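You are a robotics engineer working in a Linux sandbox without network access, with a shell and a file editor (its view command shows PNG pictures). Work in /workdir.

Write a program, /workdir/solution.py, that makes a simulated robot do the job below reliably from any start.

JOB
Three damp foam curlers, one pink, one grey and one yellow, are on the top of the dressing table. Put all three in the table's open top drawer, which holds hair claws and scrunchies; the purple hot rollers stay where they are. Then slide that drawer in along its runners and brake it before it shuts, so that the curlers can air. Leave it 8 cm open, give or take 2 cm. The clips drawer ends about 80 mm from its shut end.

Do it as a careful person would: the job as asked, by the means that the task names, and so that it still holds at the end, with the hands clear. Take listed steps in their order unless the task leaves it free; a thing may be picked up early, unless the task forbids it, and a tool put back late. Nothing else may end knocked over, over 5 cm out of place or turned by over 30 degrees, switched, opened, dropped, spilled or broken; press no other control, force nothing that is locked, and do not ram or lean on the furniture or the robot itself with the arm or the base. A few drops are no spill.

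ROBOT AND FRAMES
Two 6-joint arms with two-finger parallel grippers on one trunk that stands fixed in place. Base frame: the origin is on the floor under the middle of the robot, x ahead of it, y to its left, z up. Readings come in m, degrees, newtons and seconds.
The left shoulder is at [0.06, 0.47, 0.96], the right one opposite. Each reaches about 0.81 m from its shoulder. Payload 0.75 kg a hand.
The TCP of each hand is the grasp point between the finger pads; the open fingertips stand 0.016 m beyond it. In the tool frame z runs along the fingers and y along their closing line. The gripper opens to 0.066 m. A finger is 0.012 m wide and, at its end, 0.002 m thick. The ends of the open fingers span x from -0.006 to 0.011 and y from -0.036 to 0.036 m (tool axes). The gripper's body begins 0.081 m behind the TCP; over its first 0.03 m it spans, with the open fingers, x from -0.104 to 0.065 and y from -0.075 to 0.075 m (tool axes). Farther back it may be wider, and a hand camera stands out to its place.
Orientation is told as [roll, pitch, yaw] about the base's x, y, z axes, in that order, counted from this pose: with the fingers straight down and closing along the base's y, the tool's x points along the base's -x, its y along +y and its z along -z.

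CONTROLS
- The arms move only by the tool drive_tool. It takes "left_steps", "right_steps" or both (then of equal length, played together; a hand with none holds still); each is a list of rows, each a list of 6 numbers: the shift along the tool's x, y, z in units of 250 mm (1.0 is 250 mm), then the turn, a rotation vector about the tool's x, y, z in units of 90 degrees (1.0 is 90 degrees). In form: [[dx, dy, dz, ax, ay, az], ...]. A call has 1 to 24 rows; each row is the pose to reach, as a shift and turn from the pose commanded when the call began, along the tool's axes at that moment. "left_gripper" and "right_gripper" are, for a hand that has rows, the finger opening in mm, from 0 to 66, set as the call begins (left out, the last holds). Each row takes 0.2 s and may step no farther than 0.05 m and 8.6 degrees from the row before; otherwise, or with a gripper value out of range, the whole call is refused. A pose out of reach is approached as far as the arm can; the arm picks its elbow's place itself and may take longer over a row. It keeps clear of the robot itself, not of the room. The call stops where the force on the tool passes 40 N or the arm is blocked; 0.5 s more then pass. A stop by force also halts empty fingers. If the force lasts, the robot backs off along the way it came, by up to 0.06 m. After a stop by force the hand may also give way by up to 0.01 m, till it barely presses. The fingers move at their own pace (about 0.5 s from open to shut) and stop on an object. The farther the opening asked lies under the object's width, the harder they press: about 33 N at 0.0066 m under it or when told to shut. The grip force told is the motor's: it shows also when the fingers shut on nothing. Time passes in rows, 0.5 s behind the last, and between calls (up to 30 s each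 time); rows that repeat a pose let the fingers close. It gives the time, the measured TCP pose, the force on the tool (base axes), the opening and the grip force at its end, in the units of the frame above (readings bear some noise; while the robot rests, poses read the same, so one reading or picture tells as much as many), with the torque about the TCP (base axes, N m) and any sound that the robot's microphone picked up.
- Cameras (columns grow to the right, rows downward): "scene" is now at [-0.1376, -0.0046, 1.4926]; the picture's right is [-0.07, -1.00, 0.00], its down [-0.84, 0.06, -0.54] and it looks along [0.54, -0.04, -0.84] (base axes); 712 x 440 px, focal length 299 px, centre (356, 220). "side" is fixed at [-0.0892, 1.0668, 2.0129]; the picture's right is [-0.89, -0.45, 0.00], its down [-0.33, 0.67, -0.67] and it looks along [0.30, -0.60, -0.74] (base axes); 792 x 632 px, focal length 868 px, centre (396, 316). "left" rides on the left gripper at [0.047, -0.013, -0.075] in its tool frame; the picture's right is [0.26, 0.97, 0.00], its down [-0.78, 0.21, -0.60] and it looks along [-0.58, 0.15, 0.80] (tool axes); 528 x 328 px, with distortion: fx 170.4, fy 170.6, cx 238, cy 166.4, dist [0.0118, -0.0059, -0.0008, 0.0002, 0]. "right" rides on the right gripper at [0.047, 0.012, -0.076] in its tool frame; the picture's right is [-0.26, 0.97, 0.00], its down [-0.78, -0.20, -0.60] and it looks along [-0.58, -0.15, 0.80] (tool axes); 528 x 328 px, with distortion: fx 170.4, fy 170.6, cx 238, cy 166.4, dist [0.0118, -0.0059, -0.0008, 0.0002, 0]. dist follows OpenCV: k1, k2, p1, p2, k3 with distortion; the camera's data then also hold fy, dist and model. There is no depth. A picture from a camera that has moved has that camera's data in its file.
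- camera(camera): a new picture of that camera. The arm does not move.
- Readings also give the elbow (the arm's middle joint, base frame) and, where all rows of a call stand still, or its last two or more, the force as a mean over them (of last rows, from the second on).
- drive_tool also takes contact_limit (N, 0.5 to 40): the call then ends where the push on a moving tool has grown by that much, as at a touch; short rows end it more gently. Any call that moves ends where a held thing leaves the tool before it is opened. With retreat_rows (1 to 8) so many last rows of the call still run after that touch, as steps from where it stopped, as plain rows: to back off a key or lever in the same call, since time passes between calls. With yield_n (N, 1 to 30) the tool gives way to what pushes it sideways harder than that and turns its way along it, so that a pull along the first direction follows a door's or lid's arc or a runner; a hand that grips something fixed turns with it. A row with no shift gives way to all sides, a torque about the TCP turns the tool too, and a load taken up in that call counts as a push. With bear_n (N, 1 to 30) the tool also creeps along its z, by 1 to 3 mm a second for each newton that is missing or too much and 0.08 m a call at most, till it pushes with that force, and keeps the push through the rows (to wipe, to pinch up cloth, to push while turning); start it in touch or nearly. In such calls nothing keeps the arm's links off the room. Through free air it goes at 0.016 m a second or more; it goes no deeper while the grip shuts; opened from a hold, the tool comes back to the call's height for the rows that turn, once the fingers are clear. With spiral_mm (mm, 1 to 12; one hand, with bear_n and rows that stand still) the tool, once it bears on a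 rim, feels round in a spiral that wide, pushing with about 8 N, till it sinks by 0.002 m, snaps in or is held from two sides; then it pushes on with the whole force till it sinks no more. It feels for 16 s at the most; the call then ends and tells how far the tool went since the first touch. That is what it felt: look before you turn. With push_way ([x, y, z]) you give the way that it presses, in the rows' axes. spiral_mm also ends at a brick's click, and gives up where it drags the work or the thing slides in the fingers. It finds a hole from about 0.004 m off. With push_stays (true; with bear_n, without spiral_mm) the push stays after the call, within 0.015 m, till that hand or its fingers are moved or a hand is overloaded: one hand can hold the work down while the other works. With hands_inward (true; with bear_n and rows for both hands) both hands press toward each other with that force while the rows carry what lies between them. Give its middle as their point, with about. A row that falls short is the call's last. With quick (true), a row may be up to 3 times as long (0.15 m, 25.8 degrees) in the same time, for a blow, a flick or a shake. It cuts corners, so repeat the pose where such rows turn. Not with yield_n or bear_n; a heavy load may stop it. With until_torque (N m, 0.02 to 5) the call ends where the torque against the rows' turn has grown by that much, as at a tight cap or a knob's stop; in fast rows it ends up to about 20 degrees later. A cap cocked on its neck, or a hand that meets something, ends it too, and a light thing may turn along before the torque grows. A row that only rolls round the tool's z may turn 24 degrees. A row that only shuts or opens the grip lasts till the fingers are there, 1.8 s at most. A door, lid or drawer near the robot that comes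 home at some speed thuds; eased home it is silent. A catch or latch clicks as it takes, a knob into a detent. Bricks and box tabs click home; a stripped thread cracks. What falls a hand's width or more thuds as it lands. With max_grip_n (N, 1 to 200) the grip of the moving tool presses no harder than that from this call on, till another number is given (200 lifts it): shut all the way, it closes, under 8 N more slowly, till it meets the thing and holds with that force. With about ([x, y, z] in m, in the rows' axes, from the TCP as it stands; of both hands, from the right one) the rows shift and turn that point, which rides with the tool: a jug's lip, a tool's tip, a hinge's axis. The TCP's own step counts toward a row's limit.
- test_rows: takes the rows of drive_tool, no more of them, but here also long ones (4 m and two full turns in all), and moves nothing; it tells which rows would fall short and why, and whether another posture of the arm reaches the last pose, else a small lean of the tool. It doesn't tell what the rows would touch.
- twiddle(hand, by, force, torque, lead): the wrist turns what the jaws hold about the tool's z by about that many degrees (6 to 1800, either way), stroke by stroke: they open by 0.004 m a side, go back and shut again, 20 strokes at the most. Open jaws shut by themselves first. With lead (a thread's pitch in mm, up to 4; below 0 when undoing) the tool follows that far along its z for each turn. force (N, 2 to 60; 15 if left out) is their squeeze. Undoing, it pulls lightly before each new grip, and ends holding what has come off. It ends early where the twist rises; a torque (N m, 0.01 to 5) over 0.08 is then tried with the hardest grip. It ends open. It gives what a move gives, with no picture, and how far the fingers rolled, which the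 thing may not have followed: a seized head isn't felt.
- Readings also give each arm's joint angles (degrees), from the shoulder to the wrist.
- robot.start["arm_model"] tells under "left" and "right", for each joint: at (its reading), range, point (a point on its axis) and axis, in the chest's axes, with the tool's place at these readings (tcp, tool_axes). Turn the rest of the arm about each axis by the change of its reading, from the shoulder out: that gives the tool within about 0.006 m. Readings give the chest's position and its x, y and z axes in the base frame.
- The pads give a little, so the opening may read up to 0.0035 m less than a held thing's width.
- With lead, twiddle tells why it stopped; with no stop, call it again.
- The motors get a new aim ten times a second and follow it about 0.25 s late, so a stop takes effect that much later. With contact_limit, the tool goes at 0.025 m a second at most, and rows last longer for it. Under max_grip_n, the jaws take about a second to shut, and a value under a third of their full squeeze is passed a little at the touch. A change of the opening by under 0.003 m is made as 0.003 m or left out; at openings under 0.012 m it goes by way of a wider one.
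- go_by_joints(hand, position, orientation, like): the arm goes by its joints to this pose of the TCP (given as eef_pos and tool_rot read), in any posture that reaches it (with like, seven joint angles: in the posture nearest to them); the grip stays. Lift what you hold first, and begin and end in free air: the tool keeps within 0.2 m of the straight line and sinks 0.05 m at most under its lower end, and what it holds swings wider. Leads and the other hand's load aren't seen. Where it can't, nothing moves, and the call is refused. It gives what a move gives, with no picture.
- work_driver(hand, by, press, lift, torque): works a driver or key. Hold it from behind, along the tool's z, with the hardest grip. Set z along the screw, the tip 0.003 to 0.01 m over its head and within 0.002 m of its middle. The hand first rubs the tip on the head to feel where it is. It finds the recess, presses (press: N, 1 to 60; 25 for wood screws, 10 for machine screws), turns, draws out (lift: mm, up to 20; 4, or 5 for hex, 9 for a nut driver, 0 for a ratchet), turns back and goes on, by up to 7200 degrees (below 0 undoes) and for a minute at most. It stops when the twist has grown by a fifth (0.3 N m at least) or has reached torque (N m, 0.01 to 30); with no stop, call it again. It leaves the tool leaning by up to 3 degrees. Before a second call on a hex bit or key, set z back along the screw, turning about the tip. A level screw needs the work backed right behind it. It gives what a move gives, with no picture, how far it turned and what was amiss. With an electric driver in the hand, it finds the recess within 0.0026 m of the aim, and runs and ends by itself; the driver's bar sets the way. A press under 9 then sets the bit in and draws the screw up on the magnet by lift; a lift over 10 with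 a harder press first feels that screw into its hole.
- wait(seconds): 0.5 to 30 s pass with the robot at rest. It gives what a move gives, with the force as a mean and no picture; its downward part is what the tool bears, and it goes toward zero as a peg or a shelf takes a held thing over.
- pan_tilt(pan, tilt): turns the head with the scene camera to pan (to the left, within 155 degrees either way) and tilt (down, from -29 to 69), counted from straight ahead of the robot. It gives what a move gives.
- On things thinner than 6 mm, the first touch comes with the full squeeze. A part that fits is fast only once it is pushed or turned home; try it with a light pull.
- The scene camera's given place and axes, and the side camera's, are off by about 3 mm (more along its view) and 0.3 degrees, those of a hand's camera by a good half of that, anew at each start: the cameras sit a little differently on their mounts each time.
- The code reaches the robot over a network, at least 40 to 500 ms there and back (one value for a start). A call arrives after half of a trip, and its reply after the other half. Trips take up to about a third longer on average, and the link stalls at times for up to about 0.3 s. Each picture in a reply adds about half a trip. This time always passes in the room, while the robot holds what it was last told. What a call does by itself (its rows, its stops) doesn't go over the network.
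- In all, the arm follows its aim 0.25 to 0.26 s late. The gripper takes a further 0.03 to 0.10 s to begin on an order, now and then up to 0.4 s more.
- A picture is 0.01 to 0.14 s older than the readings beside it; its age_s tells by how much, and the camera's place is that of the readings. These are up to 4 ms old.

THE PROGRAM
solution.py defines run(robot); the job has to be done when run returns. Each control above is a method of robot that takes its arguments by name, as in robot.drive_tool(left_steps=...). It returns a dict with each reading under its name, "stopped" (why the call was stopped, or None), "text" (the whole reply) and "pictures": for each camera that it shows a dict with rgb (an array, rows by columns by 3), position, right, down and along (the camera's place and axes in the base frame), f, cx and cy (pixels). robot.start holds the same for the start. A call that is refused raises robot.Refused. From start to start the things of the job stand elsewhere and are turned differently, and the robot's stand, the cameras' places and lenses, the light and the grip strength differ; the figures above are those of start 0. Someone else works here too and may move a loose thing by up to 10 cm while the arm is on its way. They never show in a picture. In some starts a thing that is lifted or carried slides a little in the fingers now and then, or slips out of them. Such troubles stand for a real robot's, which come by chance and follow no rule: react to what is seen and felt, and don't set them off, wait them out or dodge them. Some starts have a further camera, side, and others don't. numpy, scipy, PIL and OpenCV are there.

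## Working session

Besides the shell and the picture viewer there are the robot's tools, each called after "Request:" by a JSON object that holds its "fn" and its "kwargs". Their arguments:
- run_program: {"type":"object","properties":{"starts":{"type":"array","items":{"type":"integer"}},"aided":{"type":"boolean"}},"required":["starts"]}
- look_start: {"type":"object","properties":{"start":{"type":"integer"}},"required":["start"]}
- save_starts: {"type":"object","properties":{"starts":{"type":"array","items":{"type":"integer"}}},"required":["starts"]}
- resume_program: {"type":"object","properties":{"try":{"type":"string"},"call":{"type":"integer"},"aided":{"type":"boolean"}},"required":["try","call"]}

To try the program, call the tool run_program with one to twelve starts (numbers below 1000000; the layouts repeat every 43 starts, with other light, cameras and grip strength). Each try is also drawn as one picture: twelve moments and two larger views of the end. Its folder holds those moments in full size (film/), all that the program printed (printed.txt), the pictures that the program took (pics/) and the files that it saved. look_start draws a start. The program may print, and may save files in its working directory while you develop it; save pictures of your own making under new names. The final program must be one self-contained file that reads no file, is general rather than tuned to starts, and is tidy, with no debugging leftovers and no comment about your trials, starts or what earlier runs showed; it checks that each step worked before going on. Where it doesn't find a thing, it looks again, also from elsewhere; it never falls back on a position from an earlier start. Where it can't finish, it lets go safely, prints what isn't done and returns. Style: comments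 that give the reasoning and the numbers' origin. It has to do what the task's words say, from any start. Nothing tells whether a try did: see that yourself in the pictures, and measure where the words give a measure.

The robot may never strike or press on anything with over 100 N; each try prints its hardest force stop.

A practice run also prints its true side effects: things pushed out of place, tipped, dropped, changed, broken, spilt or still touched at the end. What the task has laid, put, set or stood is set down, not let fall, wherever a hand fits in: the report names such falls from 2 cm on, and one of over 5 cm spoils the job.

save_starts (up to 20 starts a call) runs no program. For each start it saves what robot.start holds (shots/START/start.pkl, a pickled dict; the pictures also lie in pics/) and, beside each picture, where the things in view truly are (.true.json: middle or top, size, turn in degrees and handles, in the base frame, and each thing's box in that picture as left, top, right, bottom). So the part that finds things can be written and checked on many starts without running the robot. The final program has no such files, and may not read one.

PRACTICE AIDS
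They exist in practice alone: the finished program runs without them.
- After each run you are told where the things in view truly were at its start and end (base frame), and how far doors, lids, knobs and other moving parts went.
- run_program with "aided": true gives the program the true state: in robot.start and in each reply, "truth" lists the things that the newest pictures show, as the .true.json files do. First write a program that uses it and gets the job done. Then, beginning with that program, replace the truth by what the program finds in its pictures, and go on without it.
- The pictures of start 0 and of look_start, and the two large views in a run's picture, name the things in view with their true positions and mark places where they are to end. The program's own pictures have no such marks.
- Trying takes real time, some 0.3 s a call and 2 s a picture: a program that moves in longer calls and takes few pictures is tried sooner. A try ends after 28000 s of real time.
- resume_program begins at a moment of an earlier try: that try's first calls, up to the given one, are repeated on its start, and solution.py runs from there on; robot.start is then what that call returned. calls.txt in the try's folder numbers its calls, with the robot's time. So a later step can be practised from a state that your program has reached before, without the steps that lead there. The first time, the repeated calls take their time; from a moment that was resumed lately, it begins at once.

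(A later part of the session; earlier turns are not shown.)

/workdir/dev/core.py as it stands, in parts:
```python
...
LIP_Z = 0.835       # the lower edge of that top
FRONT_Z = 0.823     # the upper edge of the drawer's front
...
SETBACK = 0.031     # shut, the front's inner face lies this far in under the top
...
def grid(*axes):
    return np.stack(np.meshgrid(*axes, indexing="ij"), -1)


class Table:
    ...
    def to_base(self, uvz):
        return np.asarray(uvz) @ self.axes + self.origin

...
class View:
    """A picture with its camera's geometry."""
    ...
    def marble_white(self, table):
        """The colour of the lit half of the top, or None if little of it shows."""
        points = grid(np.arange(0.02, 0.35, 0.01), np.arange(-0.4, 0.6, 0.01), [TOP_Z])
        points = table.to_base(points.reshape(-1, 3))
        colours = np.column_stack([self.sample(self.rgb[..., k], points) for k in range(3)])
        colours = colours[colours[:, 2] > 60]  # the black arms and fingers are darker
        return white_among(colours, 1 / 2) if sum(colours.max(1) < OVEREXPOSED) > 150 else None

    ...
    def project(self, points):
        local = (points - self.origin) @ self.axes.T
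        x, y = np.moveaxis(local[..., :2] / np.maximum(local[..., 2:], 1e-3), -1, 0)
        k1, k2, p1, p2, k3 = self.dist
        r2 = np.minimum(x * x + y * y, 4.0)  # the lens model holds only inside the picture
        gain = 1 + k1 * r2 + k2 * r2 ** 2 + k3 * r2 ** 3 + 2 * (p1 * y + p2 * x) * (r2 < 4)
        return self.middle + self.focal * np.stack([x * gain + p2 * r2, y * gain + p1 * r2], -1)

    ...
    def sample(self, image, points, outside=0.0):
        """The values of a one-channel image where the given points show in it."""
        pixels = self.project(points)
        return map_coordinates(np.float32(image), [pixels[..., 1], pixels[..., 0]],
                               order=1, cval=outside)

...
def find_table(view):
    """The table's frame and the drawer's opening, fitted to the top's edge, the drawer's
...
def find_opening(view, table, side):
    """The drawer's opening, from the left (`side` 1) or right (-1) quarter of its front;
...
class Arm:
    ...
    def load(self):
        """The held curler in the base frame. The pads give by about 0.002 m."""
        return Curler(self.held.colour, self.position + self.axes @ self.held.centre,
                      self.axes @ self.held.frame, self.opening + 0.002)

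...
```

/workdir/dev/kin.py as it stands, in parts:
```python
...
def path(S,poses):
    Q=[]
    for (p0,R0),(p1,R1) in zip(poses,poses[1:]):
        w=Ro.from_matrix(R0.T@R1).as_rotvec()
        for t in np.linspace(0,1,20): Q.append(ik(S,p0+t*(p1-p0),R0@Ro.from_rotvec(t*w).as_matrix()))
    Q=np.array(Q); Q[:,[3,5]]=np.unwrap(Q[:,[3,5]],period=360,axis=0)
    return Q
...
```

Request:
{"fn": "run_program", "kwargs": {"starts": [711302,724819,738456,745127,759983,763540,778261,784905,791638,806374,813059,829746]}}

```text
start 711302: the program ran to its end; ended at 262 s after 148 calls; force stops 0; side effects: none; picture: runs/043_start711302/film.png
truly, at the start (base frame, m): foam curler middle [0.279, 0.526, 0.891], turned -152.0 degrees; clips drawer top [0.532, 0.261, 0.665], turned -52.0 degrees; foam curler middle [0.22, 0.64, 0.891], turned 131.0 degrees; foam curler middle [0.347, 0.544, 0.891], turned 138.0 degrees; clips drawer middle [0.478, 0.218, 0.699], slid to 0.21 (shut 0.0, open 0.385); makeup brush middle [0.457, 0.34, 0.866], turned -52.0 degrees; nail polish cap middle [0.592, 0.219, 0.902], turned -52.0 degrees; hair dryer middle [0.611, 0.487, 0.885], turned 118.0 degrees; nail polish bottle middle [0.592, 0.219, 0.879], turned -52.0 degrees
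truly, at the end (base frame, m): foam curler middle [0.52, 0.284, 0.696], turned 148.0 degrees; foam curler middle [0.564, 0.224, 0.696], turned 10.0 degrees; foam curler middle [0.602, 0.179, 0.696], turned 69.0 degrees; clips drawer middle [0.583, 0.301, 0.699], slid to 0.0763 (shut 0.0, open 0.385); lipstick cap middle [0.262, 0.748, 0.911], turned -52.0 degrees; rechargeable battery middle [0.192, 0.692, 0.867], turned -52.0 degrees; lipstick middle [0.262, 0.748, 0.875], turned -52.0 degrees; makeup mirror head middle [0.5, 0.822, 1.06], turned to 0.0 degrees (shut 0.0, open 40.0); hot roller middle [0.134, 0.813, 0.891], turned -52.0 degrees; battery cover middle [0.442, 0.776, 0.894], turned to -0.0 degrees (shut 0.0, open 100.0); hot roller switch middle [0.206, 0.908, 0.897], turned to -8.0 degrees (shut -8.0, open 8.0); hot roller middle [0.091, 0.868, 0.891], turned -52.0 degrees; lighted makeup mirror middle [0.475, 0.802, 0.945], turned -52.0 degrees; hot roller lid middle [0.247, 0.992, 0.955], turned to -0.0 degrees (shut 0.0, open 105.0); makeup brush middle [0.457, 0.34, 0.866], turned -52.0 degrees; hair dryer middle [0.611, 0.487, 0.885], turned 118.0 degrees
truly, parts that move: clips drawer slides from 0 (shut) to 385 (open) mm: 210 at the start, 76.3 to 210 on the way, 76.3 at the end; makeup mirror head turns from 0 (shut) to 40 (open) degrees: 0 at the start, 0 to 0 on the way, 0 at the end; battery cover turns from 0 (shut) to 100 (open) degrees: -0 at the start, -0 to -0 on the way, -0 at the end; hot roller switch turns from -8 (shut) to 8 (open) degrees: -8 at the start, -8 to -8 on the way, -8 at the end; hot roller lid turns from 0 (shut) to 105 (open) degrees: -0 at the start, -0 to -0 on the way, -0 at the end; hair claw jaw turns from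 0 (shut) to 42 (open) degrees: -0 at the start, -0 to -0 on the way, -0 at the end; hair claw jaw turns from 0 (shut) to 42 (open) degrees: -0 at the start, -0 to -0 on the way, -0 at the end; mirror light key slides from 0 (shut) to 2 (open) mm: -0 at the start, -0 to -0 on the way, -0 at the end
Done: the curlers are in the drawer, 75 mm open.

start 724819: the program ran to its end; ended at 366 s after 201 calls; force stops 0; side effects: none; picture: runs/043_start724819/film.png
truly, at the start (base frame, m): foam curler middle [0.661, 0.172, 0.891], turned 100.0 degrees; clips drawer top [0.617, -0.145, 0.665], turned -87.0 degrees; foam curler middle [0.626, 0.241, 0.891], turned -85.0 degrees; foam curler middle [0.747, 0.21, 0.891], turned -5.0 degrees; clips drawer middle [0.548, -0.149, 0.699], slid to 0.21 (shut 0.0, open 0.385); hot roller middle [0.604, 0.675, 0.891], turned -87.0 degrees; powder compact lid middle [0.587, 0.805, 0.875], turned to -0.0 degrees (shut 0.0, open 125.0); powder compact middle [0.587, 0.805, 0.866], turned -73.0 degrees; hot roller middle [0.608, 0.606, 0.891], turned -87.0 degrees; nail polish cap middle [0.641, -0.214, 0.902], turned -87.0 degrees; makeup brush middle [0.602, -0.037, 0.866], turned -87.0 degrees; hot roller middle [0.612, 0.536, 0.891], turned -87.0 degrees; nail polish bottle middle [0.641, -0.214, 0.879], turned -87.0 degrees; scrunchie middle [0.431, -0.183, 0.675], turned -84.0 degrees; scrunchie middle [0.428, -0.081, 0.675], turned -89.0 degrees; hair claw jaw middle [0.457, -0.292, 0.68], turned to -0.0 degrees (shut 0.0, open 42.0)
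truly, at the end (base frame, m): foam curler middle [0.627, -0.157, 0.696], turned -110.0 degrees; foam curler middle [0.624, -0.118, 0.696], turned 70.0 degrees; foam curler middle [0.628, -0.207, 0.696], turned -18.0 degrees; clips drawer middle [0.675, -0.142, 0.699], slid to 0.0833 (shut 0.0, open 0.385); hot roller middle [0.608, 0.606, 0.891], turned -87.0 degrees; hot roller middle [0.604, 0.675, 0.891], turned -87.0 degrees; hot roller middle [0.612, 0.536, 0.891], turned -87.0 degrees
truly, parts that move: clips drawer slides from 0 (shut) to 385 (open) mm: 210 at the start, 83.3 to 210 on the way, 83.3 at the end; powder compact lid turns from 0 (shut) to 125 (open) degrees: -0 at the start, -0 to -0 on the way, -0 at the end; hair claw jaw turns from 0 (shut) to 42 (open) degrees: -0 at the start, -0 to -0 on the way, -0 at the end; battery cover turns from 0 (shut) to 100 (open) degrees: -0 at the start, -0 to -0 on the way, -0 at the end; mirror light key slides from 0 (shut) to 2 (open) mm: -0 at the start, -0 to -0 on the way, -0 at the end; makeup mirror head turns from 0 (shut) to 40 (open) degrees: 0 at the start, 0 to 0 on the way, 0 at the end; hot roller switch turns from -8 (shut) to 8 (open) degrees: -8 at the start, -8 to -8 on the way, -8 at the end; hair dryer switch slides from 0 (shut) to 16 (open) mm: -0 at the start, -0 to -0 on the way, -0 at the end
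Done: the curlers are in the drawer, 82 mm open.

start 738456: the program ran to its end; ended at 336 s after 204 calls; force stops 0; side effects: none; picture: runs/043_start738456/film.png
truly, at the start (base frame, m): foam curler middle [0.646, 0.221, 0.891], turned -93.0 degrees; clips drawer top [0.622, -0.11, 0.665], turned -86.0 degrees; foam curler middle [0.607, 0.161, 0.891], turned -83.0 degrees; foam curler middle [0.637, 0.308, 0.891], turned -1.0 degrees; clips drawer middle [0.554, -0.116, 0.699], slid to 0.21 (shut 0.0, open 0.385); hot roller middle [0.589, 0.71, 0.891], turned -86.0 degrees; powder compact lid middle [0.569, 0.838, 0.875], turned to -0.0 degrees (shut 0.0, open 125.0); powder compact middle [0.569, 0.838, 0.866], turned -72.0 degrees; hot roller middle [0.594, 0.64, 0.891], turned -86.0 degrees; hot roller middle [0.6, 0.57, 0.891], turned -86.0 degrees; makeup brush middle [0.605, -0.003, 0.866], turned -86.0 degrees; nail polish cap middle [0.649, -0.178, 0.902], turned -86.0 degrees; scrunchie middle [0.432, -0.051, 0.675], turned -87.0 degrees; nail polish bottle middle [0.649, -0.178, 0.879], turned -86.0 degrees; scrunchie middle [0.438, -0.153, 0.675], turned -82.0 degrees
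truly, at the end (base frame, m): 
truly, parts that move: clips drawer slides from 0 (shut) to 385 (open) mm: 210 at the start, 79 to 210 on the way, 79 at the end; powder compact lid turns from 0 (shut) to 125 (open) degrees: -0 at the start, -0 to -0 on the way, -0 at the end; battery cover turns from 0 (shut) to 100 (open) degrees: -0 at the start, -0 to -0 on the way, -0 at the end; mirror light key slides from 0 (shut) to 2 (open) mm: -0 at the start, -0 to -0 on the way, -0 at the end; makeup mirror head turns from 0 (shut) to 40 (open) degrees: 0 at the start, 0 to 0 on the way, 0 at the end; hot roller switch turns from -8 (shut) to 8 (open) degrees: -8 at the start, -8 to -8 on the way, -8 at the end; hair dryer switch slides from 0 (shut) to 16 (open) mm: -0 at the start, -0 to -0 on the way, -0 at the end; hair claw jaw turns from 0 (shut) to 42 (open) degrees: -0 at the start, -0 to -0 on the way, -0 at the end
Done: the curlers are in the drawer, 78 mm open.

start 745127: the program ran to its end; ended at 317 s after 193 calls; force stops 0; side effects: none; picture: runs/043_start745127/film.png
truly, at the start (base frame, m): foam curler middle [0.57, 0.179, 0.891], turned -83.0 degrees; clips drawer top [0.565, -0.107, 0.665], turned -97.0 degrees; foam curler middle [0.684, 0.306, 0.891], turned 88.0 degrees; foam curler middle [0.729, 0.365, 0.891], turned 76.0 degrees; clips drawer middle [0.497, -0.098, 0.699], slid to 0.21 (shut 0.0, open 0.385); nail polish cap middle [0.577, -0.179, 0.902], turned -97.0 degrees; makeup brush middle [0.569, 0.002, 0.866], turned -97.0 degrees; nail polish bottle middle [0.577, -0.179, 0.879], turned -97.0 degrees; scrunchie middle [0.376, -0.112, 0.675], turned -93.0 degrees; scrunchie middle [0.39, -0.011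, 0.675], turned -99.0 degrees
truly, at the end (base frame, m): foam curler middle [0.577, -0.131, 0.696], turned 87.0 degrees; foam curler middle [0.569, -0.072, 0.696], turned 22.0 degrees; foam curler middle [0.568, -0.188, 0.696], turned -48.0 degrees; clips drawer middle [0.624, -0.114, 0.699], slid to 0.0821 (shut 0.0, open 0.385); hairbrush middle [0.506, -0.573, 0.88], turned -94.0 degrees; wax warmer dial middle [0.605, -0.633, 0.904], turned to 0.0 degrees (shut 0.0, open 180.0)
truly, parts that move: clips drawer slides from 0 (shut) to 385 (open) mm: 210 at the start, 82.1 to 210 on the way, 82.1 at the end; wax warmer dial turns from 0 (shut) to 180 (open) degrees: 0 at the start, 0 to 0 on the way, 0 at the end; hair dryer switch slides from 0 (shut) to 16 (open) mm: -0 at the start, -0 to -0 on the way, -0 at the end; hair claw jaw turns from 0 (shut) to 42 (open) degrees: -0 at the start, -0 to -0 on the way, -0 at the end; mirror light key slides from 0 (shut) to 2 (open) mm: -0 at the start, -0 to -0 on the way, -0 at the end; hair claw jaw turns from 0 (shut) to 42 (open) degrees: -0 at the start, -0 to -0 on the way, -0 at the end; hair claw jaw turns from 0 (shut) to 42 (open) degrees: -0 at the start, -0 to -0 on the way, -0 at the end; battery cover turns from 0 (shut) to 100 (open) degrees: -0 at the start, -0 to -0 on the way, -0 at the end
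Trying again: the pink curler is not before the left hand.
Done: the curlers are in the drawer, 83 mm open.

start 759983: the program ran to its end; ended at 274 s after 168 calls; force stops 0; side effects: none; picture: runs/043_start759983/film.png
truly, at the start (base frame, m): foam curler middle [0.788, 0.313, 0.891], turned 134.0 degrees; clips drawer top [0.587, 0.032, 0.665], turned -95.0 degrees; foam curler middle [0.631, 0.391, 0.891], turned -4.0 degrees; foam curler middle [0.669, 0.455, 0.891], turned -90.0 degrees; clips drawer middle [0.519, 0.038, 0.699], slid to 0.21 (shut 0.0, open 0.385); hairbrush middle [0.543, -0.436, 0.88], turned -92.0 degrees; wax warmer dial middle [0.644, -0.493, 0.904], turned to 0.0 degrees (shut 0.0, open 180.0); wax warmer lid middle [0.763, -0.476, 0.975], turned to -0.0 degrees (shut 0.0, open 105.0); wax warmer middle [0.729, -0.473, 0.912], turned -95.0 degrees; straightener jaw middle [0.68, -0.207, 0.905], turned to 10.0 degrees (shut 0.0, open 10.0); makeup brush middle [0.588, 0.141, 0.866], turned -95.0 degrees; polish drawer middle [0.687, -0.439, 0.699], slid to 0.0 (shut 0.0, open 0.385)
truly, at the end (base frame, m): foam curler middle [0.587, -0.039, 0.696], turned -164.0 degrees; foam curler middle [0.583, 0.088, 0.692], turned -79.0 degrees; foam curler middle [0.588, 0.011, 0.696], turned -174.0 degrees; clips drawer middle [0.648, 0.027, 0.699], slid to 0.0811 (shut 0.0, open 0.385); hairbrush middle [0.543, -0.436, 0.88], turned -92.0 degrees
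truly, parts that move: clips drawer slides from 0 (shut) to 385 (open) mm: 210 at the start, 81.1 to 210 on the way, 81.1 at the end; wax warmer dial turns from 0 (shut) to 180 (open) degrees: 0 at the start, 0 to 0 on the way, 0 at the end; wax warmer lid turns from 0 (shut) to 105 (open) degrees: -0 at the start, -0 to -0 on the way, -0 at the end; straightener jaw turns from 0 (shut) to 10 (open) degrees: 10 at the start, 10 to 10 on the way, 10 at the end; polish drawer slides from 0 (shut) to 385 (open) mm: 0 at the start, 0 to 0 on the way, 0 at the end; battery cover turns from 0 (shut) to 100 (open) degrees: -0 at the start, -0 to -0 on the way, -0 at the end; mirror light key slides from 0 (shut) to 2 (open) mm: -0 at the start, -0 to -0 on the way, -0 at the end; makeup mirror head turns from 0 (shut) to 40 (open) degrees: 0 at the start, 0 to 0 on the way, 0 at the end
Done: the curlers are in the drawer, 80 mm open.

start 763540: the program ran to its end; ended at 247 s after 160 calls; force stops 0; side effects: none; picture: runs/043_start763540/film.png
truly, at the start (base frame, m): foam curler middle [0.579, 0.268, 0.891], turned -96.0 degrees; clips drawer top [0.587, -0.058, 0.665], turned -91.0 degrees; foam curler middle [0.598, 0.198, 0.891], turned -10.0 degrees; foam curler middle [0.657, 0.249, 0.891], turned 172.0 degrees; clips drawer middle [0.519, -0.056, 0.699], slid to 0.21 (shut 0.0, open 0.385); nail polish cap middle [0.607, -0.128, 0.902], turned -91.0 degrees; nail polish bottle middle [0.607, -0.128, 0.879], turned -91.0 degrees; makeup brush middle [0.58, 0.051, 0.866], turned -91.0 degrees; hot roller middle [0.635, 0.762, 0.891], turned -91.0 degrees; hot roller middle [0.633, 0.692, 0.891], turned -91.0 degrees; scrunchie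 middle [0.399, -0.081, 0.675], turned -88.0 degrees; hot roller middle [0.632, 0.622, 0.891], turned -91.0 degrees; hair claw jaw middle [0.417, -0.193, 0.68], turned to -0.0 degrees (shut 0.0, open 42.0); scrunchie middle [0.403, 0.02, 0.675], turned -93.0 degrees; powder compact lid middle [0.627, 0.892, 0.875], turned to -0.0 degrees (shut 0.0, open 125.0); hair claw middle [0.435, -0.196, 0.688], turned -99.0 degrees
truly, at the end (base frame, m): foam curler middle [0.589, -0.03, 0.696], turned -165.0 degrees; foam curler middle [0.599, -0.082, 0.696], turned -74.0 degrees; foam curler middle [0.591, -0.126, 0.696], turned 162.0 degrees; clips drawer middle [0.645, -0.059, 0.699], slid to 0.0837 (shut 0.0, open 0.385); hairbrush middle [0.575, -0.527, 0.88], turned -88.0 degrees; hot roller middle [0.632, 0.622, 0.891], turned -91.0 degrees; rechargeable battery middle [0.599, 0.492, 0.867], turned -91.0 degrees
truly, parts that move: clips drawer slides from 0 (shut) to 385 (open) mm: 210 at the start, 83.7 to 210 on the way, 83.7 at the end; hair claw jaw turns from 0 (shut) to 42 (open) degrees: -0 at the start, -0 to -0 on the way, -0 at the end; powder compact lid turns from 0 (shut) to 125 (open) degrees: -0 at the start, -0 to -0 on the way, -0 at the end; battery cover turns from 0 (shut) to 100 (open) degrees: -0 at the start, -0 to -0 on the way, -0 at the end; mirror light key slides from 0 (shut) to 2 (open) mm: -0 at the start, -0 to -0 on the way, -0 at the end; hair claw jaw turns from 0 (shut) to 42 (open) degrees: -0 at the start, -0 to -0 on the way, -0 at the end; hair claw jaw turns from 0 (shut) to 42 (open) degrees: -0 at the start, -0 to -0 on the way, -0 at the end; hair claw jaw turns from 0 (shut) to 42 (open) degrees: -0 at the start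, -0 to -0 on the way, -0 at the end
Done: the curlers are in the drawer, 82 mm open.

start 778261: the program ran to its end; ended at 438 s after 217 calls; force stops 0; side effects: none; picture: runs/043_start778261/film.png
truly, at the start (base frame, m): foam curler middle [0.691, 0.125, 0.891], turned 147.0 degrees; clips drawer top [0.567, -0.221, 0.665], turned -84.0 degrees; foam curler middle [0.552, 0.212, 0.891], turned 176.0 degrees; foam curler middle [0.586, 0.135, 0.891], turned 106.0 degrees; clips drawer middle [0.498, -0.229, 0.699], slid to 0.21 (shut 0.0, open 0.385); powder compact lid middle [0.483, 0.725, 0.875], turned to -0.0 degrees (shut 0.0, open 125.0); powder compact middle [0.483, 0.725, 0.866], turned -70.0 degrees; hot roller middle [0.507, 0.597, 0.891], turned -84.0 degrees; hot roller middle [0.515, 0.527, 0.891], turned -84.0 degrees; steamer key middle [0.616, 0.778, 0.922], slid to -0.0 (shut 0.0, open 0.002); hot roller middle [0.522, 0.458, 0.891], turned -84.0 degrees; makeup brush middle [0.546, -0.114, 0.866], turned -84.0 degrees; nail polish cap middle [0.595, -0.289, 0.902], turned -84.0 degrees; hot roller switch middle [0.633, 0.5, 0.897], turned to -8.0 degrees (shut -8.0, open 8.0); nail polish bottle middle [0.595, -0.289, 0.879], turned -84.0 degrees; facial steamer middle [0.692, 0.809, 0.973], turned -84.0 degrees
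truly, at the end (base frame, m): 
truly, parts that move: clips drawer slides from 0 (shut) to 385 (open) mm: 210 at the start, 83.1 to 210 on the way, 83.1 at the end; powder compact lid turns from 0 (shut) to 125 (open) degrees: -0 at the start, -0 to -0 on the way, -0 at the end; steamer key slides from 0 (shut) to 2 (open) mm: -0 at the start, -0 to -0 on the way, -0 at the end; hot roller switch turns from -8 (shut) to 8 (open) degrees: -8 at the start, -8 to -8 on the way, -8 at the end; hair claw jaw turns from 0 (shut) to 42 (open) degrees: -0 at the start, -0 to -0 on the way, -0 at the end; battery cover turns from 0 (shut) to 100 (open) degrees: -0 at the start, -0 to -0 on the way, -0 at the end; mirror light key slides from 0 (shut) to 2 (open) mm: -0 at the start, -0 to -0 on the way, -0 at the end; makeup mirror head turns from 0 (shut) to 40 (open) degrees: 0 at the start, 0 to 0 on the way, 0 at the end
Trying again: the grey curler is not before the left hand.
Done: the curlers are in the drawer, 82 mm open.

start 784905: the program ran to its end; ended at 334 s after 206 calls; force stops 0; side effects: none; picture: runs/043_start784905/film.png
truly, at the start (base frame, m): foam curler middle [0.592, 0.225, 0.891], turned 155.0 degrees; clips drawer top [0.57, -0.145, 0.665], turned -93.0 degrees; foam curler middle [0.633, 0.365, 0.891], turned -95.0 degrees; foam curler middle [0.689, 0.209, 0.891], turned 4.0 degrees; clips drawer middle [0.501, -0.141, 0.699], slid to 0.21 (shut 0.0, open 0.385); makeup brush middle [0.566, -0.036, 0.866], turned -93.0 degrees; nail polish cap middle [0.587, -0.216, 0.902], turned -93.0 degrees; hot roller middle [0.641, 0.673, 0.891], turned -93.0 degrees; powder compact lid middle [0.637, 0.803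, 0.875], turned to -0.0 degrees (shut 0.0, open 125.0); nail polish bottle middle [0.587, -0.216, 0.879], turned -93.0 degrees; powder compact middle [0.637, 0.803, 0.866], turned -79.0 degrees; hot roller middle [0.637, 0.603, 0.891], turned -93.0 degrees; scrunchie middle [0.388, -0.061, 0.675], turned -95.0 degrees; hot roller middle [0.634, 0.533, 0.891], turned -93.0 degrees; scrunchie middle [0.381, -0.163, 0.675], turned -89.0 degrees; hair claw middle [0.384, 0.027, 0.688], turned -97.0 degrees
truly, at the end (base frame, m): 
truly, parts that move: clips drawer slides from 0 (shut) to 385 (open) mm: 210 at the start, 85.7 to 210 on the way, 85.7 at the end; powder compact lid turns from 0 (shut) to 125 (open) degrees: -0 at the start, -0 to -0 on the way, -0 at the end; hair claw jaw turns from 0 (shut) to 42 (open) degrees: -0 at the start, -0 to -0 on the way, -0 at the end; battery cover turns from 0 (shut) to 100 (open) degrees: -0 at the start, -0 to -0 on the way, -0 at the end; mirror light key slides from 0 (shut) to 2 (open) mm: -0 at the start, -0 to -0 on the way, -0 at the end; makeup mirror head turns from 0 (shut) to 40 (open) degrees: 0 at the start, 0 to 0 on the way, 0 at the end; hot roller switch turns from -8 (shut) to 8 (open) degrees: -8 at the start, -8 to -8 on the way, -8 at the end; hair claw jaw turns from 0 (shut) to 42 (open) degrees: -0 at the start, -0 to -0 on the way, -0 at the end
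Done: the curlers are in the drawer, 77 mm open.

start 791638: the program ran to its end; ended at 380 s after 205 calls; force stops 0; side effects: none; picture: runs/043_start791638/film.png
truly, at the start (base frame, m): foam curler middle [0.622, 0.182, 0.891], turned 168.0 degrees; clips drawer top [0.625, -0.103, 0.665], turned -86.0 degrees; foam curler middle [0.573, 0.317, 0.891], turned 91.0 degrees; foam curler middle [0.697, 0.389, 0.891], turned 105.0 degrees; clips drawer middle [0.557, -0.108, 0.699], slid to 0.21 (shut 0.0, open 0.385); rechargeable battery middle [0.586, 0.445, 0.867], turned -86.0 degrees; makeup brush middle [0.608, 0.005, 0.866], turned -86.0 degrees; nail polish cap middle [0.651, -0.171, 0.902], turned -86.0 degrees; nail polish bottle middle [0.651, -0.171, 0.879], turned -86.0 degrees; hair claw jaw middle [0.402, 0.045, 0.68], turned to -0.0 degrees (shut 0.0, open 42.0); lipstick cap middle [0.676, 0.452, 0.911], turned -86.0 degrees; scrunchie middle [0.435, -0.042, 0.675], turned -88.0 degrees; hair claw middle [0.42, 0.045, 0.688], turned -90.0 degrees; scrunchie middle [0.44, -0.144, 0.675], turned -82.0 degrees; hair claw jaw middle [0.46, 0.048, 0.68], turned to -0.0 degrees (shut 0.0, open 42.0); hair claw middle [0.478, 0.05, 0.688], turned -84.0 degrees
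truly, at the end (base frame, m): foam curler middle [0.634, -0.145, 0.696], turned 173.0 degrees; foam curler middle [0.627, -0.089, 0.696], turned -110.0 degrees; foam curler middle [0.64, -0.207, 0.696], turned -57.0 degrees; clips drawer middle [0.689, -0.099, 0.699], slid to 0.0775 (shut 0.0, open 0.385); hot roller middle [0.602, 0.647, 0.891], turned -86.0 degrees; hot roller middle [0.607, 0.577, 0.891], turned -86.0 degrees; hot roller middle [0.597, 0.717, 0.891], turned -86.0 degrees
truly, parts that move: clips drawer slides from 0 (shut) to 385 (open) mm: 210 at the start, 77.5 to 210 on the way, 77.5 at the end; hair claw jaw turns from 0 (shut) to 42 (open) degrees: -0 at the start, -0 to -0 on the way, -0 at the end; hair claw jaw turns from 0 (shut) to 42 (open) degrees: -0 at the start, -0 to -0 on the way, -0 at the end; hair claw jaw turns from 0 (shut) to 42 (open) degrees: -0 at the start, -0 to -0 on the way, -0 at the end; battery cover turns from 0 (shut) to 100 (open) degrees: -0 at the start, -0 to -0 on the way, -0 at the end; mirror light key slides from 0 (shut) to 2 (open) mm: -0 at the start, -0 to -0 on the way, -0 at the end; hot roller switch turns from -8 (shut) to 8 (open) degrees: -8 at the start, -8 to -8 on the way, -8 at the end; makeup mirror head turns from 0 (shut) to 40 (open) degrees: 0 at the start, 0 to 0 on the way, 0 at the end
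Done: the curlers are in the drawer, 77 mm open.

start 806374: the program ran to its end; ended at 369 s after 220 calls; force stops 0; side effects: none; picture: runs/043_start806374/film.png
truly, at the start (base frame, m): foam curler middle [0.7, 0.217, 0.891], turned 132.0 degrees; clips drawer top [0.549, -0.176, 0.665], turned -96.0 degrees; foam curler middle [0.675, 0.3, 0.891], turned -105.0 degrees; foam curler middle [0.562, 0.169, 0.891], turned 82.0 degrees; clips drawer middle [0.481, -0.169, 0.699], slid to 0.21 (shut 0.0, open 0.385); makeup brush middle [0.551, -0.067, 0.866], turned -96.0 degrees; nail polish cap middle [0.562, -0.248, 0.902], turned -96.0 degrees; nail polish bottle middle [0.562, -0.248, 0.879], turned -96.0 degrees; hot roller middle [0.663, 0.637, 0.891], turned -96.0 degrees; powder compact lid middle [0.667, 0.767, 0.875], turned to -0.0 degrees (shut 0.0, open 125.0); powder compact middle [0.667, 0.767, 0.866], turned -82.0 degrees; hot roller middle [0.656, 0.567, 0.891], turned -96.0 degrees; scrunchie middle [0.36, -0.184, 0.675], turned -92.0 degrees; scrunchie middle [0.372, -0.083, 0.675], turned -98.0 degrees; hair claw middle [0.372, 0.006, 0.688], turned -100.0 degrees; hot roller middle [0.649, 0.497, 0.891], turned -96.0 degrees
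truly, at the end (base frame, m): 
truly, parts that move: clips drawer slides from 0 (shut) to 385 (open) mm: 210 at the start, 80 to 210 on the way, 80 at the end; powder compact lid turns from 0 (shut) to 125 (open) degrees: -0 at the start, -0 to -0 on the way, -0 at the end; hair claw jaw turns from 0 (shut) to 42 (open) degrees: -0 at the start, -0 to -0 on the way, -0 at the end; hair claw jaw turns from 0 (shut) to 42 (open) degrees: -0 at the start, -0 to -0 on the way, -0 at the end; wax warmer dial turns from 0 (shut) to 180 (open) degrees: 0 at the start, 0 to 0 on the way, 0 at the end; battery cover turns from 0 (shut) to 100 (open) degrees: -0 at the start, -0 to -0 on the way, -0 at the end; mirror light key slides from 0 (shut) to 2 (open) mm: -0 at the start, -0 to -0 on the way, -0 at the end; makeup mirror head turns from 0 (shut) to 40 (open) degrees: 0 at the start, 0 to 0 on the way, 0 at the end
Done: the curlers are in the drawer, 79 mm open.

start 813059: the program ran to its end; ended at 334 s after 204 calls; force stops 0; side effects: none; picture: runs/043_start813059/film.png
truly, at the start (base frame, m): foam curler middle [0.549, 0.211, 0.891], turned -76.0 degrees; clips drawer top [0.602, -0.129, 0.665], turned -85.0 degrees; foam curler middle [0.609, 0.237, 0.891], turned -4.0 degrees; foam curler middle [0.752, 0.216, 0.891], turned 2.0 degrees; clips drawer middle [0.534, -0.134, 0.699], slid to 0.21 (shut 0.0, open 0.385); hot roller middle [0.567, 0.691, 0.891], turned -85.0 degrees; powder compact lid middle [0.547, 0.82, 0.875], turned to -0.0 degrees (shut 0.0, open 125.0); powder compact middle [0.547, 0.82, 0.866], turned -71.0 degrees; hot roller middle [0.573, 0.621, 0.891], turned -85.0 degrees; hot roller middle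 [0.578, 0.552, 0.891], turned -85.0 degrees; makeup brush middle [0.584, -0.021, 0.866], turned -85.0 degrees; nail polish cap middle [0.628, -0.197, 0.902], turned -85.0 degrees; steamer key middle [0.681, 0.869, 0.922], slid to -0.0 (shut 0.0, open 0.002); hot roller switch middle [0.69, 0.591, 0.897], turned to -8.0 degrees (shut -8.0, open 8.0); nail polish bottle middle [0.628, -0.197, 0.879], turned -85.0 degrees; rechargeable battery middle [0.559, 0.419, 0.867], turned -85.0 degrees
truly, at the end (base frame, m): foam curler middle [0.613, -0.109, 0.696], turned 62.0 degrees; foam curler middle [0.614, -0.164, 0.696], turned -19.0 degrees; foam curler middle [0.622, -0.215, 0.696], turned -18.0 degrees; clips drawer middle [0.663, -0.124, 0.699], slid to 0.0799 (shut 0.0, open 0.385); hot roller middle [0.573, 0.621, 0.891], turned -85.0 degrees; hot roller middle [0.567, 0.691, 0.891], turned -85.0 degrees; hot roller middle [0.578, 0.552, 0.891], turned -85.0 degrees; rechargeable battery middle [0.559, 0.419, 0.867], turned -85.0 degrees; powder compact lid middle [0.547, 0.82, 0.875], turned to -0.0 degrees (shut 0.0, open 125.0); powder compact middle [0.547, 0.82, 0.866], turned -71.0 degrees
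truly, parts that move: clips drawer slides from 0 (shut) to 385 (open) mm: 210 at the start, 79.9 to 210 on the way, 79.9 at the end; powder compact lid turns from 0 (shut) to 125 (open) degrees: -0 at the start, -0 to -0 on the way, -0 at the end; steamer key slides from 0 (shut) to 2 (open) mm: -0 at the start, -0 to -0 on the way, -0 at the end; hot roller switch turns from -8 (shut) to 8 (open) degrees: -8 at the start, -8 to -8 on the way, -8 at the end; battery cover turns from 0 (shut) to 100 (open) degrees: -0 at the start, -0 to -0 on the way, -0 at the end; mirror light key slides from 0 (shut) to 2 (open) mm: -0 at the start, -0 to -0 on the way, -0 at the end; hair claw jaw turns from 0 (shut) to 42 (open) degrees: -0 at the start, -0 to -0 on the way, -0 at the end; hair claw jaw turns from 0 (shut) to 42 (open) degrees: -0 at the start, -0 to -0 on the way, -0 at the end
Done: the curlers are in the drawer, 78 mm open.

start 829746: the program ran to its end; ended at 392 s after 214 calls; force stops 0; side effects: none; picture: runs/043_start829746/film.png
truly, at the start (base frame, m): foam curler middle [0.612, 0.19, 0.891], turned -99.0 degrees; clips drawer top [0.619, -0.08, 0.665], turned -88.0 degrees; foam curler middle [0.615, 0.378, 0.891], turned 98.0 degrees; foam curler middle [0.599, 0.312, 0.891], turned 93.0 degrees; clips drawer middle [0.55, -0.083, 0.699], slid to 0.21 (shut 0.0, open 0.385); hot roller middle [0.615, 0.741, 0.891], turned -88.0 degrees; hot roller middle [0.618, 0.671, 0.891], turned -88.0 degrees; powder compact lid middle [0.6, 0.87, 0.875], turned to -0.0 degrees (shut 0.0, open 125.0); powder compact middle [0.6, 0.87, 0.866], turned -74.0 degrees; hot roller middle [0.621, 0.601, 0.891], turned -88.0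 degrees; makeup brush middle [0.605, 0.028, 0.866], turned -88.0 degrees; nail polish cap middle [0.643, -0.149, 0.902], turned -88.0 degrees; nail polish bottle middle [0.643, -0.149, 0.879], turned -88.0 degrees; scrunchie middle [0.433, -0.115, 0.675], turned -84.0 degrees; scrunchie middle [0.43, -0.014, 0.675], turned -90.0 degrees
truly, at the end (base frame, m): 
truly, parts that move: clips drawer slides from 0 (shut) to 385 (open) mm: 210 at the start, 83.9 to 210 on the way, 83.9 at the end; powder compact lid turns from 0 (shut) to 125 (open) degrees: -0 at the start, -0 to -0 on the way, -0 at the end; hair dryer switch slides from 0 (shut) to 16 (open) mm: -0 at the start, -0 to -0 on the way, -0 at the end; mirror light key slides from 0 (shut) to 2 (open) mm: -0 at the start, -0 to -0 on the way, -0 at the end; battery cover turns from 0 (shut) to 100 (open) degrees: -0 at the start, -0 to -0 on the way, -0 at the end; hair claw jaw turns from 0 (shut) to 42 (open) degrees: -0 at the start, -0 to -0 on the way, -0 at the end; hair claw jaw turns from 0 (shut) to 42 (open) degrees: -0 at the start, -0 to -0 on the way, -0 at the end; hair claw jaw turns from 0 (shut) to 42 (open) degrees: -0 at the start, -0 to -0 on the way, -0 at the end
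Done: the curlers are in the drawer, 83 mm open.
```

```bash
cd /workdir/dev && cat en.py; python3 en.py 43; ls ../runs/043_start784905/pics | tail -40
```

```text
# last survey and last picture of every try of a run, from the pics folder
import sys; from common import *; from core import *; from mont import mont
ims=[];lab=[]
for d in sorted(glob.glob(f'/workdir/runs/{int(sys.argv[1]):03d}_*'),key=os.path.getmtime):
    F=sorted(glob.glob(d+'/pics/*_scene.png'))
    def pic(f): p=json.load(open(f[:-4]+'.json')); p['rgb']=cv2.imread(f)[...,::-1]; return p
    for f in F[::-1]:
        t=find_table(View(pic(f)))
        if t and t.opening>.19 and (View(pic(f)).sample(View(pic(f)).value,t.to_base(grid([-.19],np.linspace(-.19,.19,30),[.823]).reshape(-1,3)))>.3).all(): break
    for g in (f,F[-1]):
        p=pic(g); x,y=View(p).project(t.to_base([-.02,.1,.82])); k=1.7
        ims.append(cv2.warpAffine(p['rgb'],np.array([[k,0,200-k*x],[0,k,125-k*y]]),(400,250))); lab.append(d.split('start')[1])
mont(ims,4,'v/a.png',lab)
147_left.json
147_left.png
150_left.json
150_left.png
162_right.json
162_right.png
164_right.json
164_right.png
166_right.json
166_right.png
168_right.json
168_right.png
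170_right.json
170_right.png
181_right.json
181_right.png
203_scene.json
203_scene.png
215_scene.json
215_scene.png
217_scene.json
217_scene.png
219_scene.json
219_scene.png
222_scene.json
222_scene.png
224_scene.json
224_scene.png
226_scene.json
226_scene.png
229_scene.json
229_scene.png
231_scene.json
231_scene.png
233_scene.json
233_scene.png
235_scene.json
235_scene.png
239_scene.json
239_scene.png
```

View /workdir/dev/v/a.png

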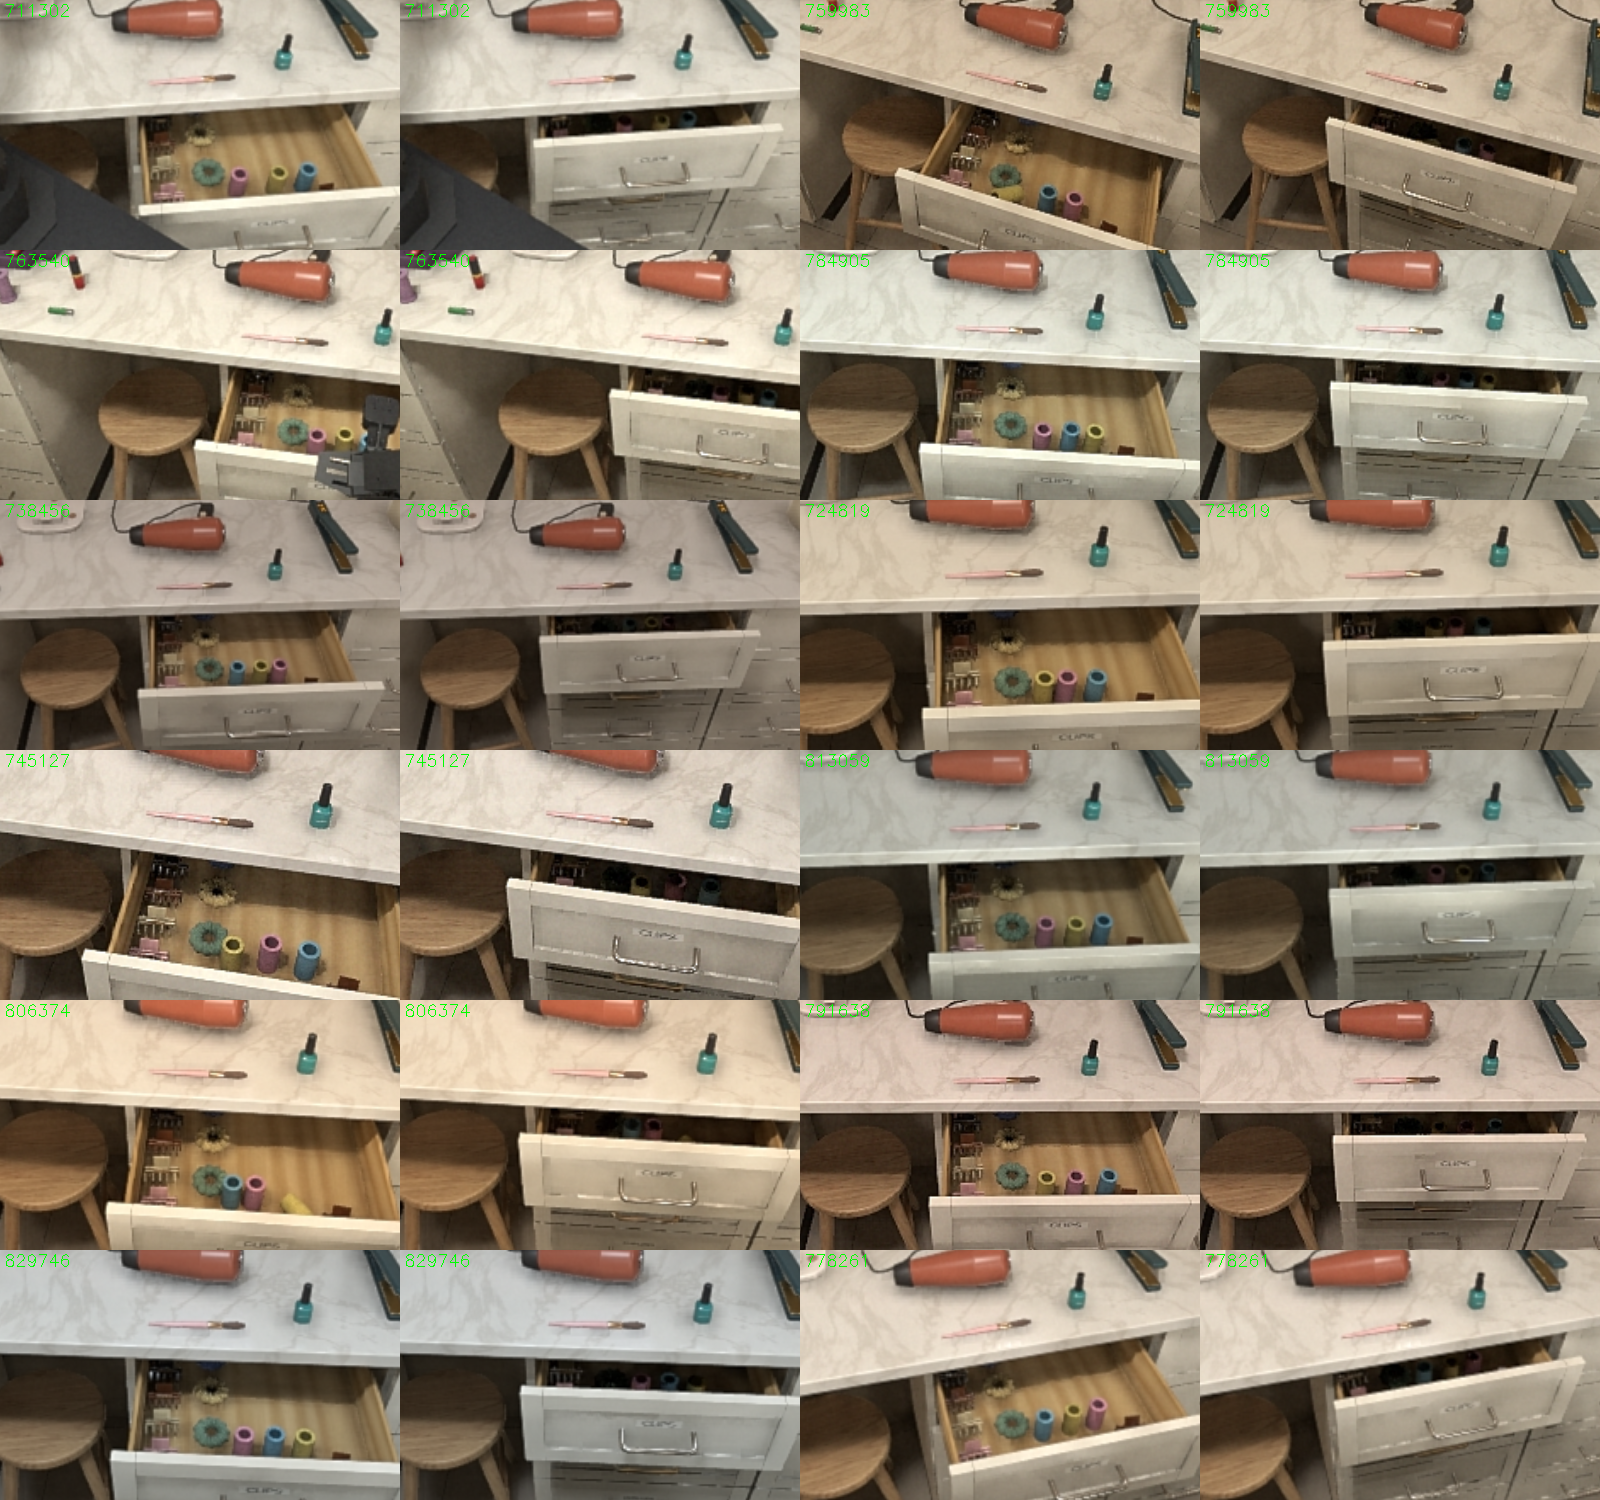

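```bash
cd /workdir/dev && cat > t43.py <<'EOF'
import sys; from common import *; from core import *
def pic(f): p=json.load(open(f[:-4]+'.json')); p['rgb']=cv2.imread(f)[...,::-1]; return p
d='/workdir/runs/043_start784905'
F=sorted(glob.glob(d+'/pics/*_scene.png'))
t=None; white=None
for f in F:
    v=View(pic(f),white)
    n=int(os.path.basename(f)[:3])
    if n<=203:
        tt=find_table(v)
        if tt:
            t=tt
            if white is None: white=v.marble_white(t)
        print(n, tt and (tt.origin, tt.heading, tt.opening))
    else:
        o=find_opening(v,t,1); print(n,o, find_opening(v,t,-1)); t.opening=o or t.opening
EOF
python3 t43.py; cat mo.py; ls ../runs/043_start759983/pics/*.png | xargs -n1 basename | tr '\n' ' '; echo;  ls ../runs/043_start806374/pics/*.png | xargs -n1 basename | tr '\n' ' '; head -5 ../runs/043_start806374/calls.txt
```

```text
0 (array([ 0.50425683, -0.13518749,  0.        ]), np.float64(-3.0834356120393163), np.float64(0.20828949499454494))
5 (array([ 0.50382605, -0.13561669,  0.        ]), np.float64(-2.9558877664982885), np.float64(0.20830636034404115))
7 (array([ 0.50472802, -0.13596848,  0.        ]), np.float64(-3.0007116667840346), np.float64(0.20869837426440666))
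75 (array([ 0.50471966, -0.13597658,  0.        ]), np.float64(-2.9940073041906983), np.float64(0.20867175870587382))
140 (array([ 0.50473183, -0.13601432,  0.        ]), np.float64(-2.992090013783403), np.float64(0.20864160573936733))
203 (array([ 0.50472207, -0.13595863,  0.        ]), np.float64(-2.9832979513044), np.float64(0.20857243918817078))
215 0.2090724391881708 None
217 0.19107243918817085 None
219 0.16607243918817088 None
222 0.16607243918817094 None
224 0.14707243918817098 None
226 0.120572439188171 None
229 0.12057243918817104 None
231 0.10407243918817106 0.1520724391881711
233 0.08457243918817109 None
235 0.07707243918817112 None
239 0.07657243918817117 0.07707243918817117
import sys,cv2,numpy as np,glob
d=sys.argv[1]; I=sys.argv[2:]
def im(i):
    f=glob.glob(f'/workdir/runs/{d}/pics/{int(i):03d}_*.png')[0]; a=cv2.imread(f)
    if a.shape[1]>600: a=a[110:330,190:544]
    a=np.ascontiguousarray(cv2.resize(a,(528,328))); cv2.putText(a,str(i),(5,20),0,.7,(0,255,0),2); return a
A=[im(i) for i in I]
while len(A)%3: A.append(A[0]*0)
cv2.imwrite('/workdir/dev/v/a.png',np.vstack([np.hstack(A[k:k+3]) for k in range(0,len(A),3)]))
000_left.png 000_right.png 000_scene.png 000_side.png 005_scene.png 007_scene.png 011_left.png 013_left.png 016_left.png 018_left.png 026_left.png 050_scene.png 054_left.png 058_left.png 060_left.png 062_left.png 070_left.png 095_scene.png 099_left.png 101_left.png 103_left.png 105_left.png 117_right.png 119_right.png 121_right.png 123_right.png 125_right.png 136_right.png 159_scene.png 171_scene.png 173_scene.png 175_scene.png 177_scene.png 180_scene.png 182_scene.png 184_scene.png 187_scene.png 189_scene.png 191_scene.png 193_scene.png 197_scene.png 
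000_left.png 000_right.png 000_scene.png 000_side.png 005_scene.png 007_scene.png 011_left.png 013_left.png 016_left.png 018_left.png 031_right.png 033_right.png 035_right.png 037_right.png 040_right.png 052_right.png 075_scene.png 079_left.png 083_scene.png 087_left.png 089_left.png 091_left.png 093_left.png 106_right.png 108_right.png 110_right.png 113_right.png 115_right.png 126_right.png 149_scene.png 152_left.png 154_left.png 156_left.png 158_left.png 170_right.png 173_right.png 175_right.png 177_right.png 179_right.png 190_right.png 212_scene.png 225_scene.png 227_scene.png 229_scene.png 231_scene.png 234_scene.png 236_scene.png 238_scene.png 240_scene.png 243_scene.png 245_scene.png 247_scene.png 249_scene.png 251_scene.png 255_scene.png 1 1.8 s drive_tool
2 5.7 s drive_tool
3 7.1 s pan_tilt
4 7.2 s camera
5 9.1 s pan_tilt
```

```bash
cd /workdir/dev && cat > t44.py <<'EOF'
import sys; from common import *; from core import *
def pic(f): p=json.load(open(f[:-4]+'.json')); p['rgb']=cv2.imread(f)[...,::-1]; return p
d='/workdir/runs/043_start784905/pics/'
v=View(pic(d+'203_scene.png')); t=find_table(v); w=v.marble_white(t)
v=View(pic(d+'239_scene.png'),w)
np.set_printoptions(precision=2,suppress=True,linewidth=200)
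us=np.arange(0.06,0.115,0.002)
for vv in (0.15,-0.15):
    P=t.to_base(grid(-(us-SETBACK),[vv],[FRONT_Z]).reshape(-1,3))
    print(np.int32(us*1000)); print(v.sample(v.value-v.chroma,P))
x,y=v.project(t.to_base([-.05,0,.82])); k=6
a=cv2.warpAffine(cv2.imread(d+'239_scene.png'),np.array([[k,0,600-k*x],[0,k,200-k*y]]),(1200,400),flags=cv2.INTER_NEAREST)
for o,c in ((0.0857,(0,255,0)),(0.0766,(0,0,255))):
    for vv in np.linspace(-.2,.2,11):
        p=(v.project(t.to_base([-(o-SETBACK),vv,FRONT_Z]))-[x,y])*k+[600,200]; cv2.circle(a,tuple(np.int32(p)),2,c,-1)
for vv in np.linspace(-.2,.2,11):
        p=(v.project(t.to_base([0,vv,LIP_Z]))-[x,y])*k+[600,200]; cv2.circle(a,tuple(np.int32(p)),2,(255,0,0),-1)
cv2.imwrite('v/b.png',a)
EOF
python3 t44.py; python3 mo.py 043_start806374 170 175 177 179 190 212; tail -22 ../runs/043_start784905/calls.txt
```

```text
[ 60  62  64  66  68  70  72  74  76  78  80  82  84  86  88  90  92  94  96  98 100 102 104 106 108 110 112 114]
[0.09 0.14 0.18 0.24 0.3  0.32 0.35 0.46 0.57 0.77 0.97 1.05 1.11 1.11 1.1  1.09 1.07 1.03 0.99 0.95 0.92 0.91 0.9  0.9  0.9  0.9  0.9  0.9 ]
[ 60  62  64  66  68  70  72  74  76  78  80  82  84  86  88  90  92  94  96  98 100 102 104 106 108 110 112 114]
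[0.06 0.06 0.07 0.07 0.08 0.1  0.17 0.26 0.46 0.65 0.85 1.02 1.07 1.1  1.09 1.08 1.07 1.04 0.99 0.96 0.93 0.91 0.9  0.9  0.89 0.88 0.88 0.87]
185 310.3 s drive_tool
186 310.4 s camera
187 311.9 s drive_tool
188 313.8 s drive_tool
189 313.9 s camera
190 315.9 s drive_tool
191 316.0 s camera
192 317.9 s drive_tool
193 318.0 s camera
194 319.5 s drive_tool
195 321.3 s drive_tool
196 321.4 s camera
197 323.3 s drive_tool
198 323.4 s camera
199 325.2 s drive_tool
200 325.3 s camera
201 327.0 s drive_tool
202 327.1 s camera
203 328.8 s drive_tool
204 330.2 s drive_tool
205 334.1 s drive_tool
206 334.2 s camera
```

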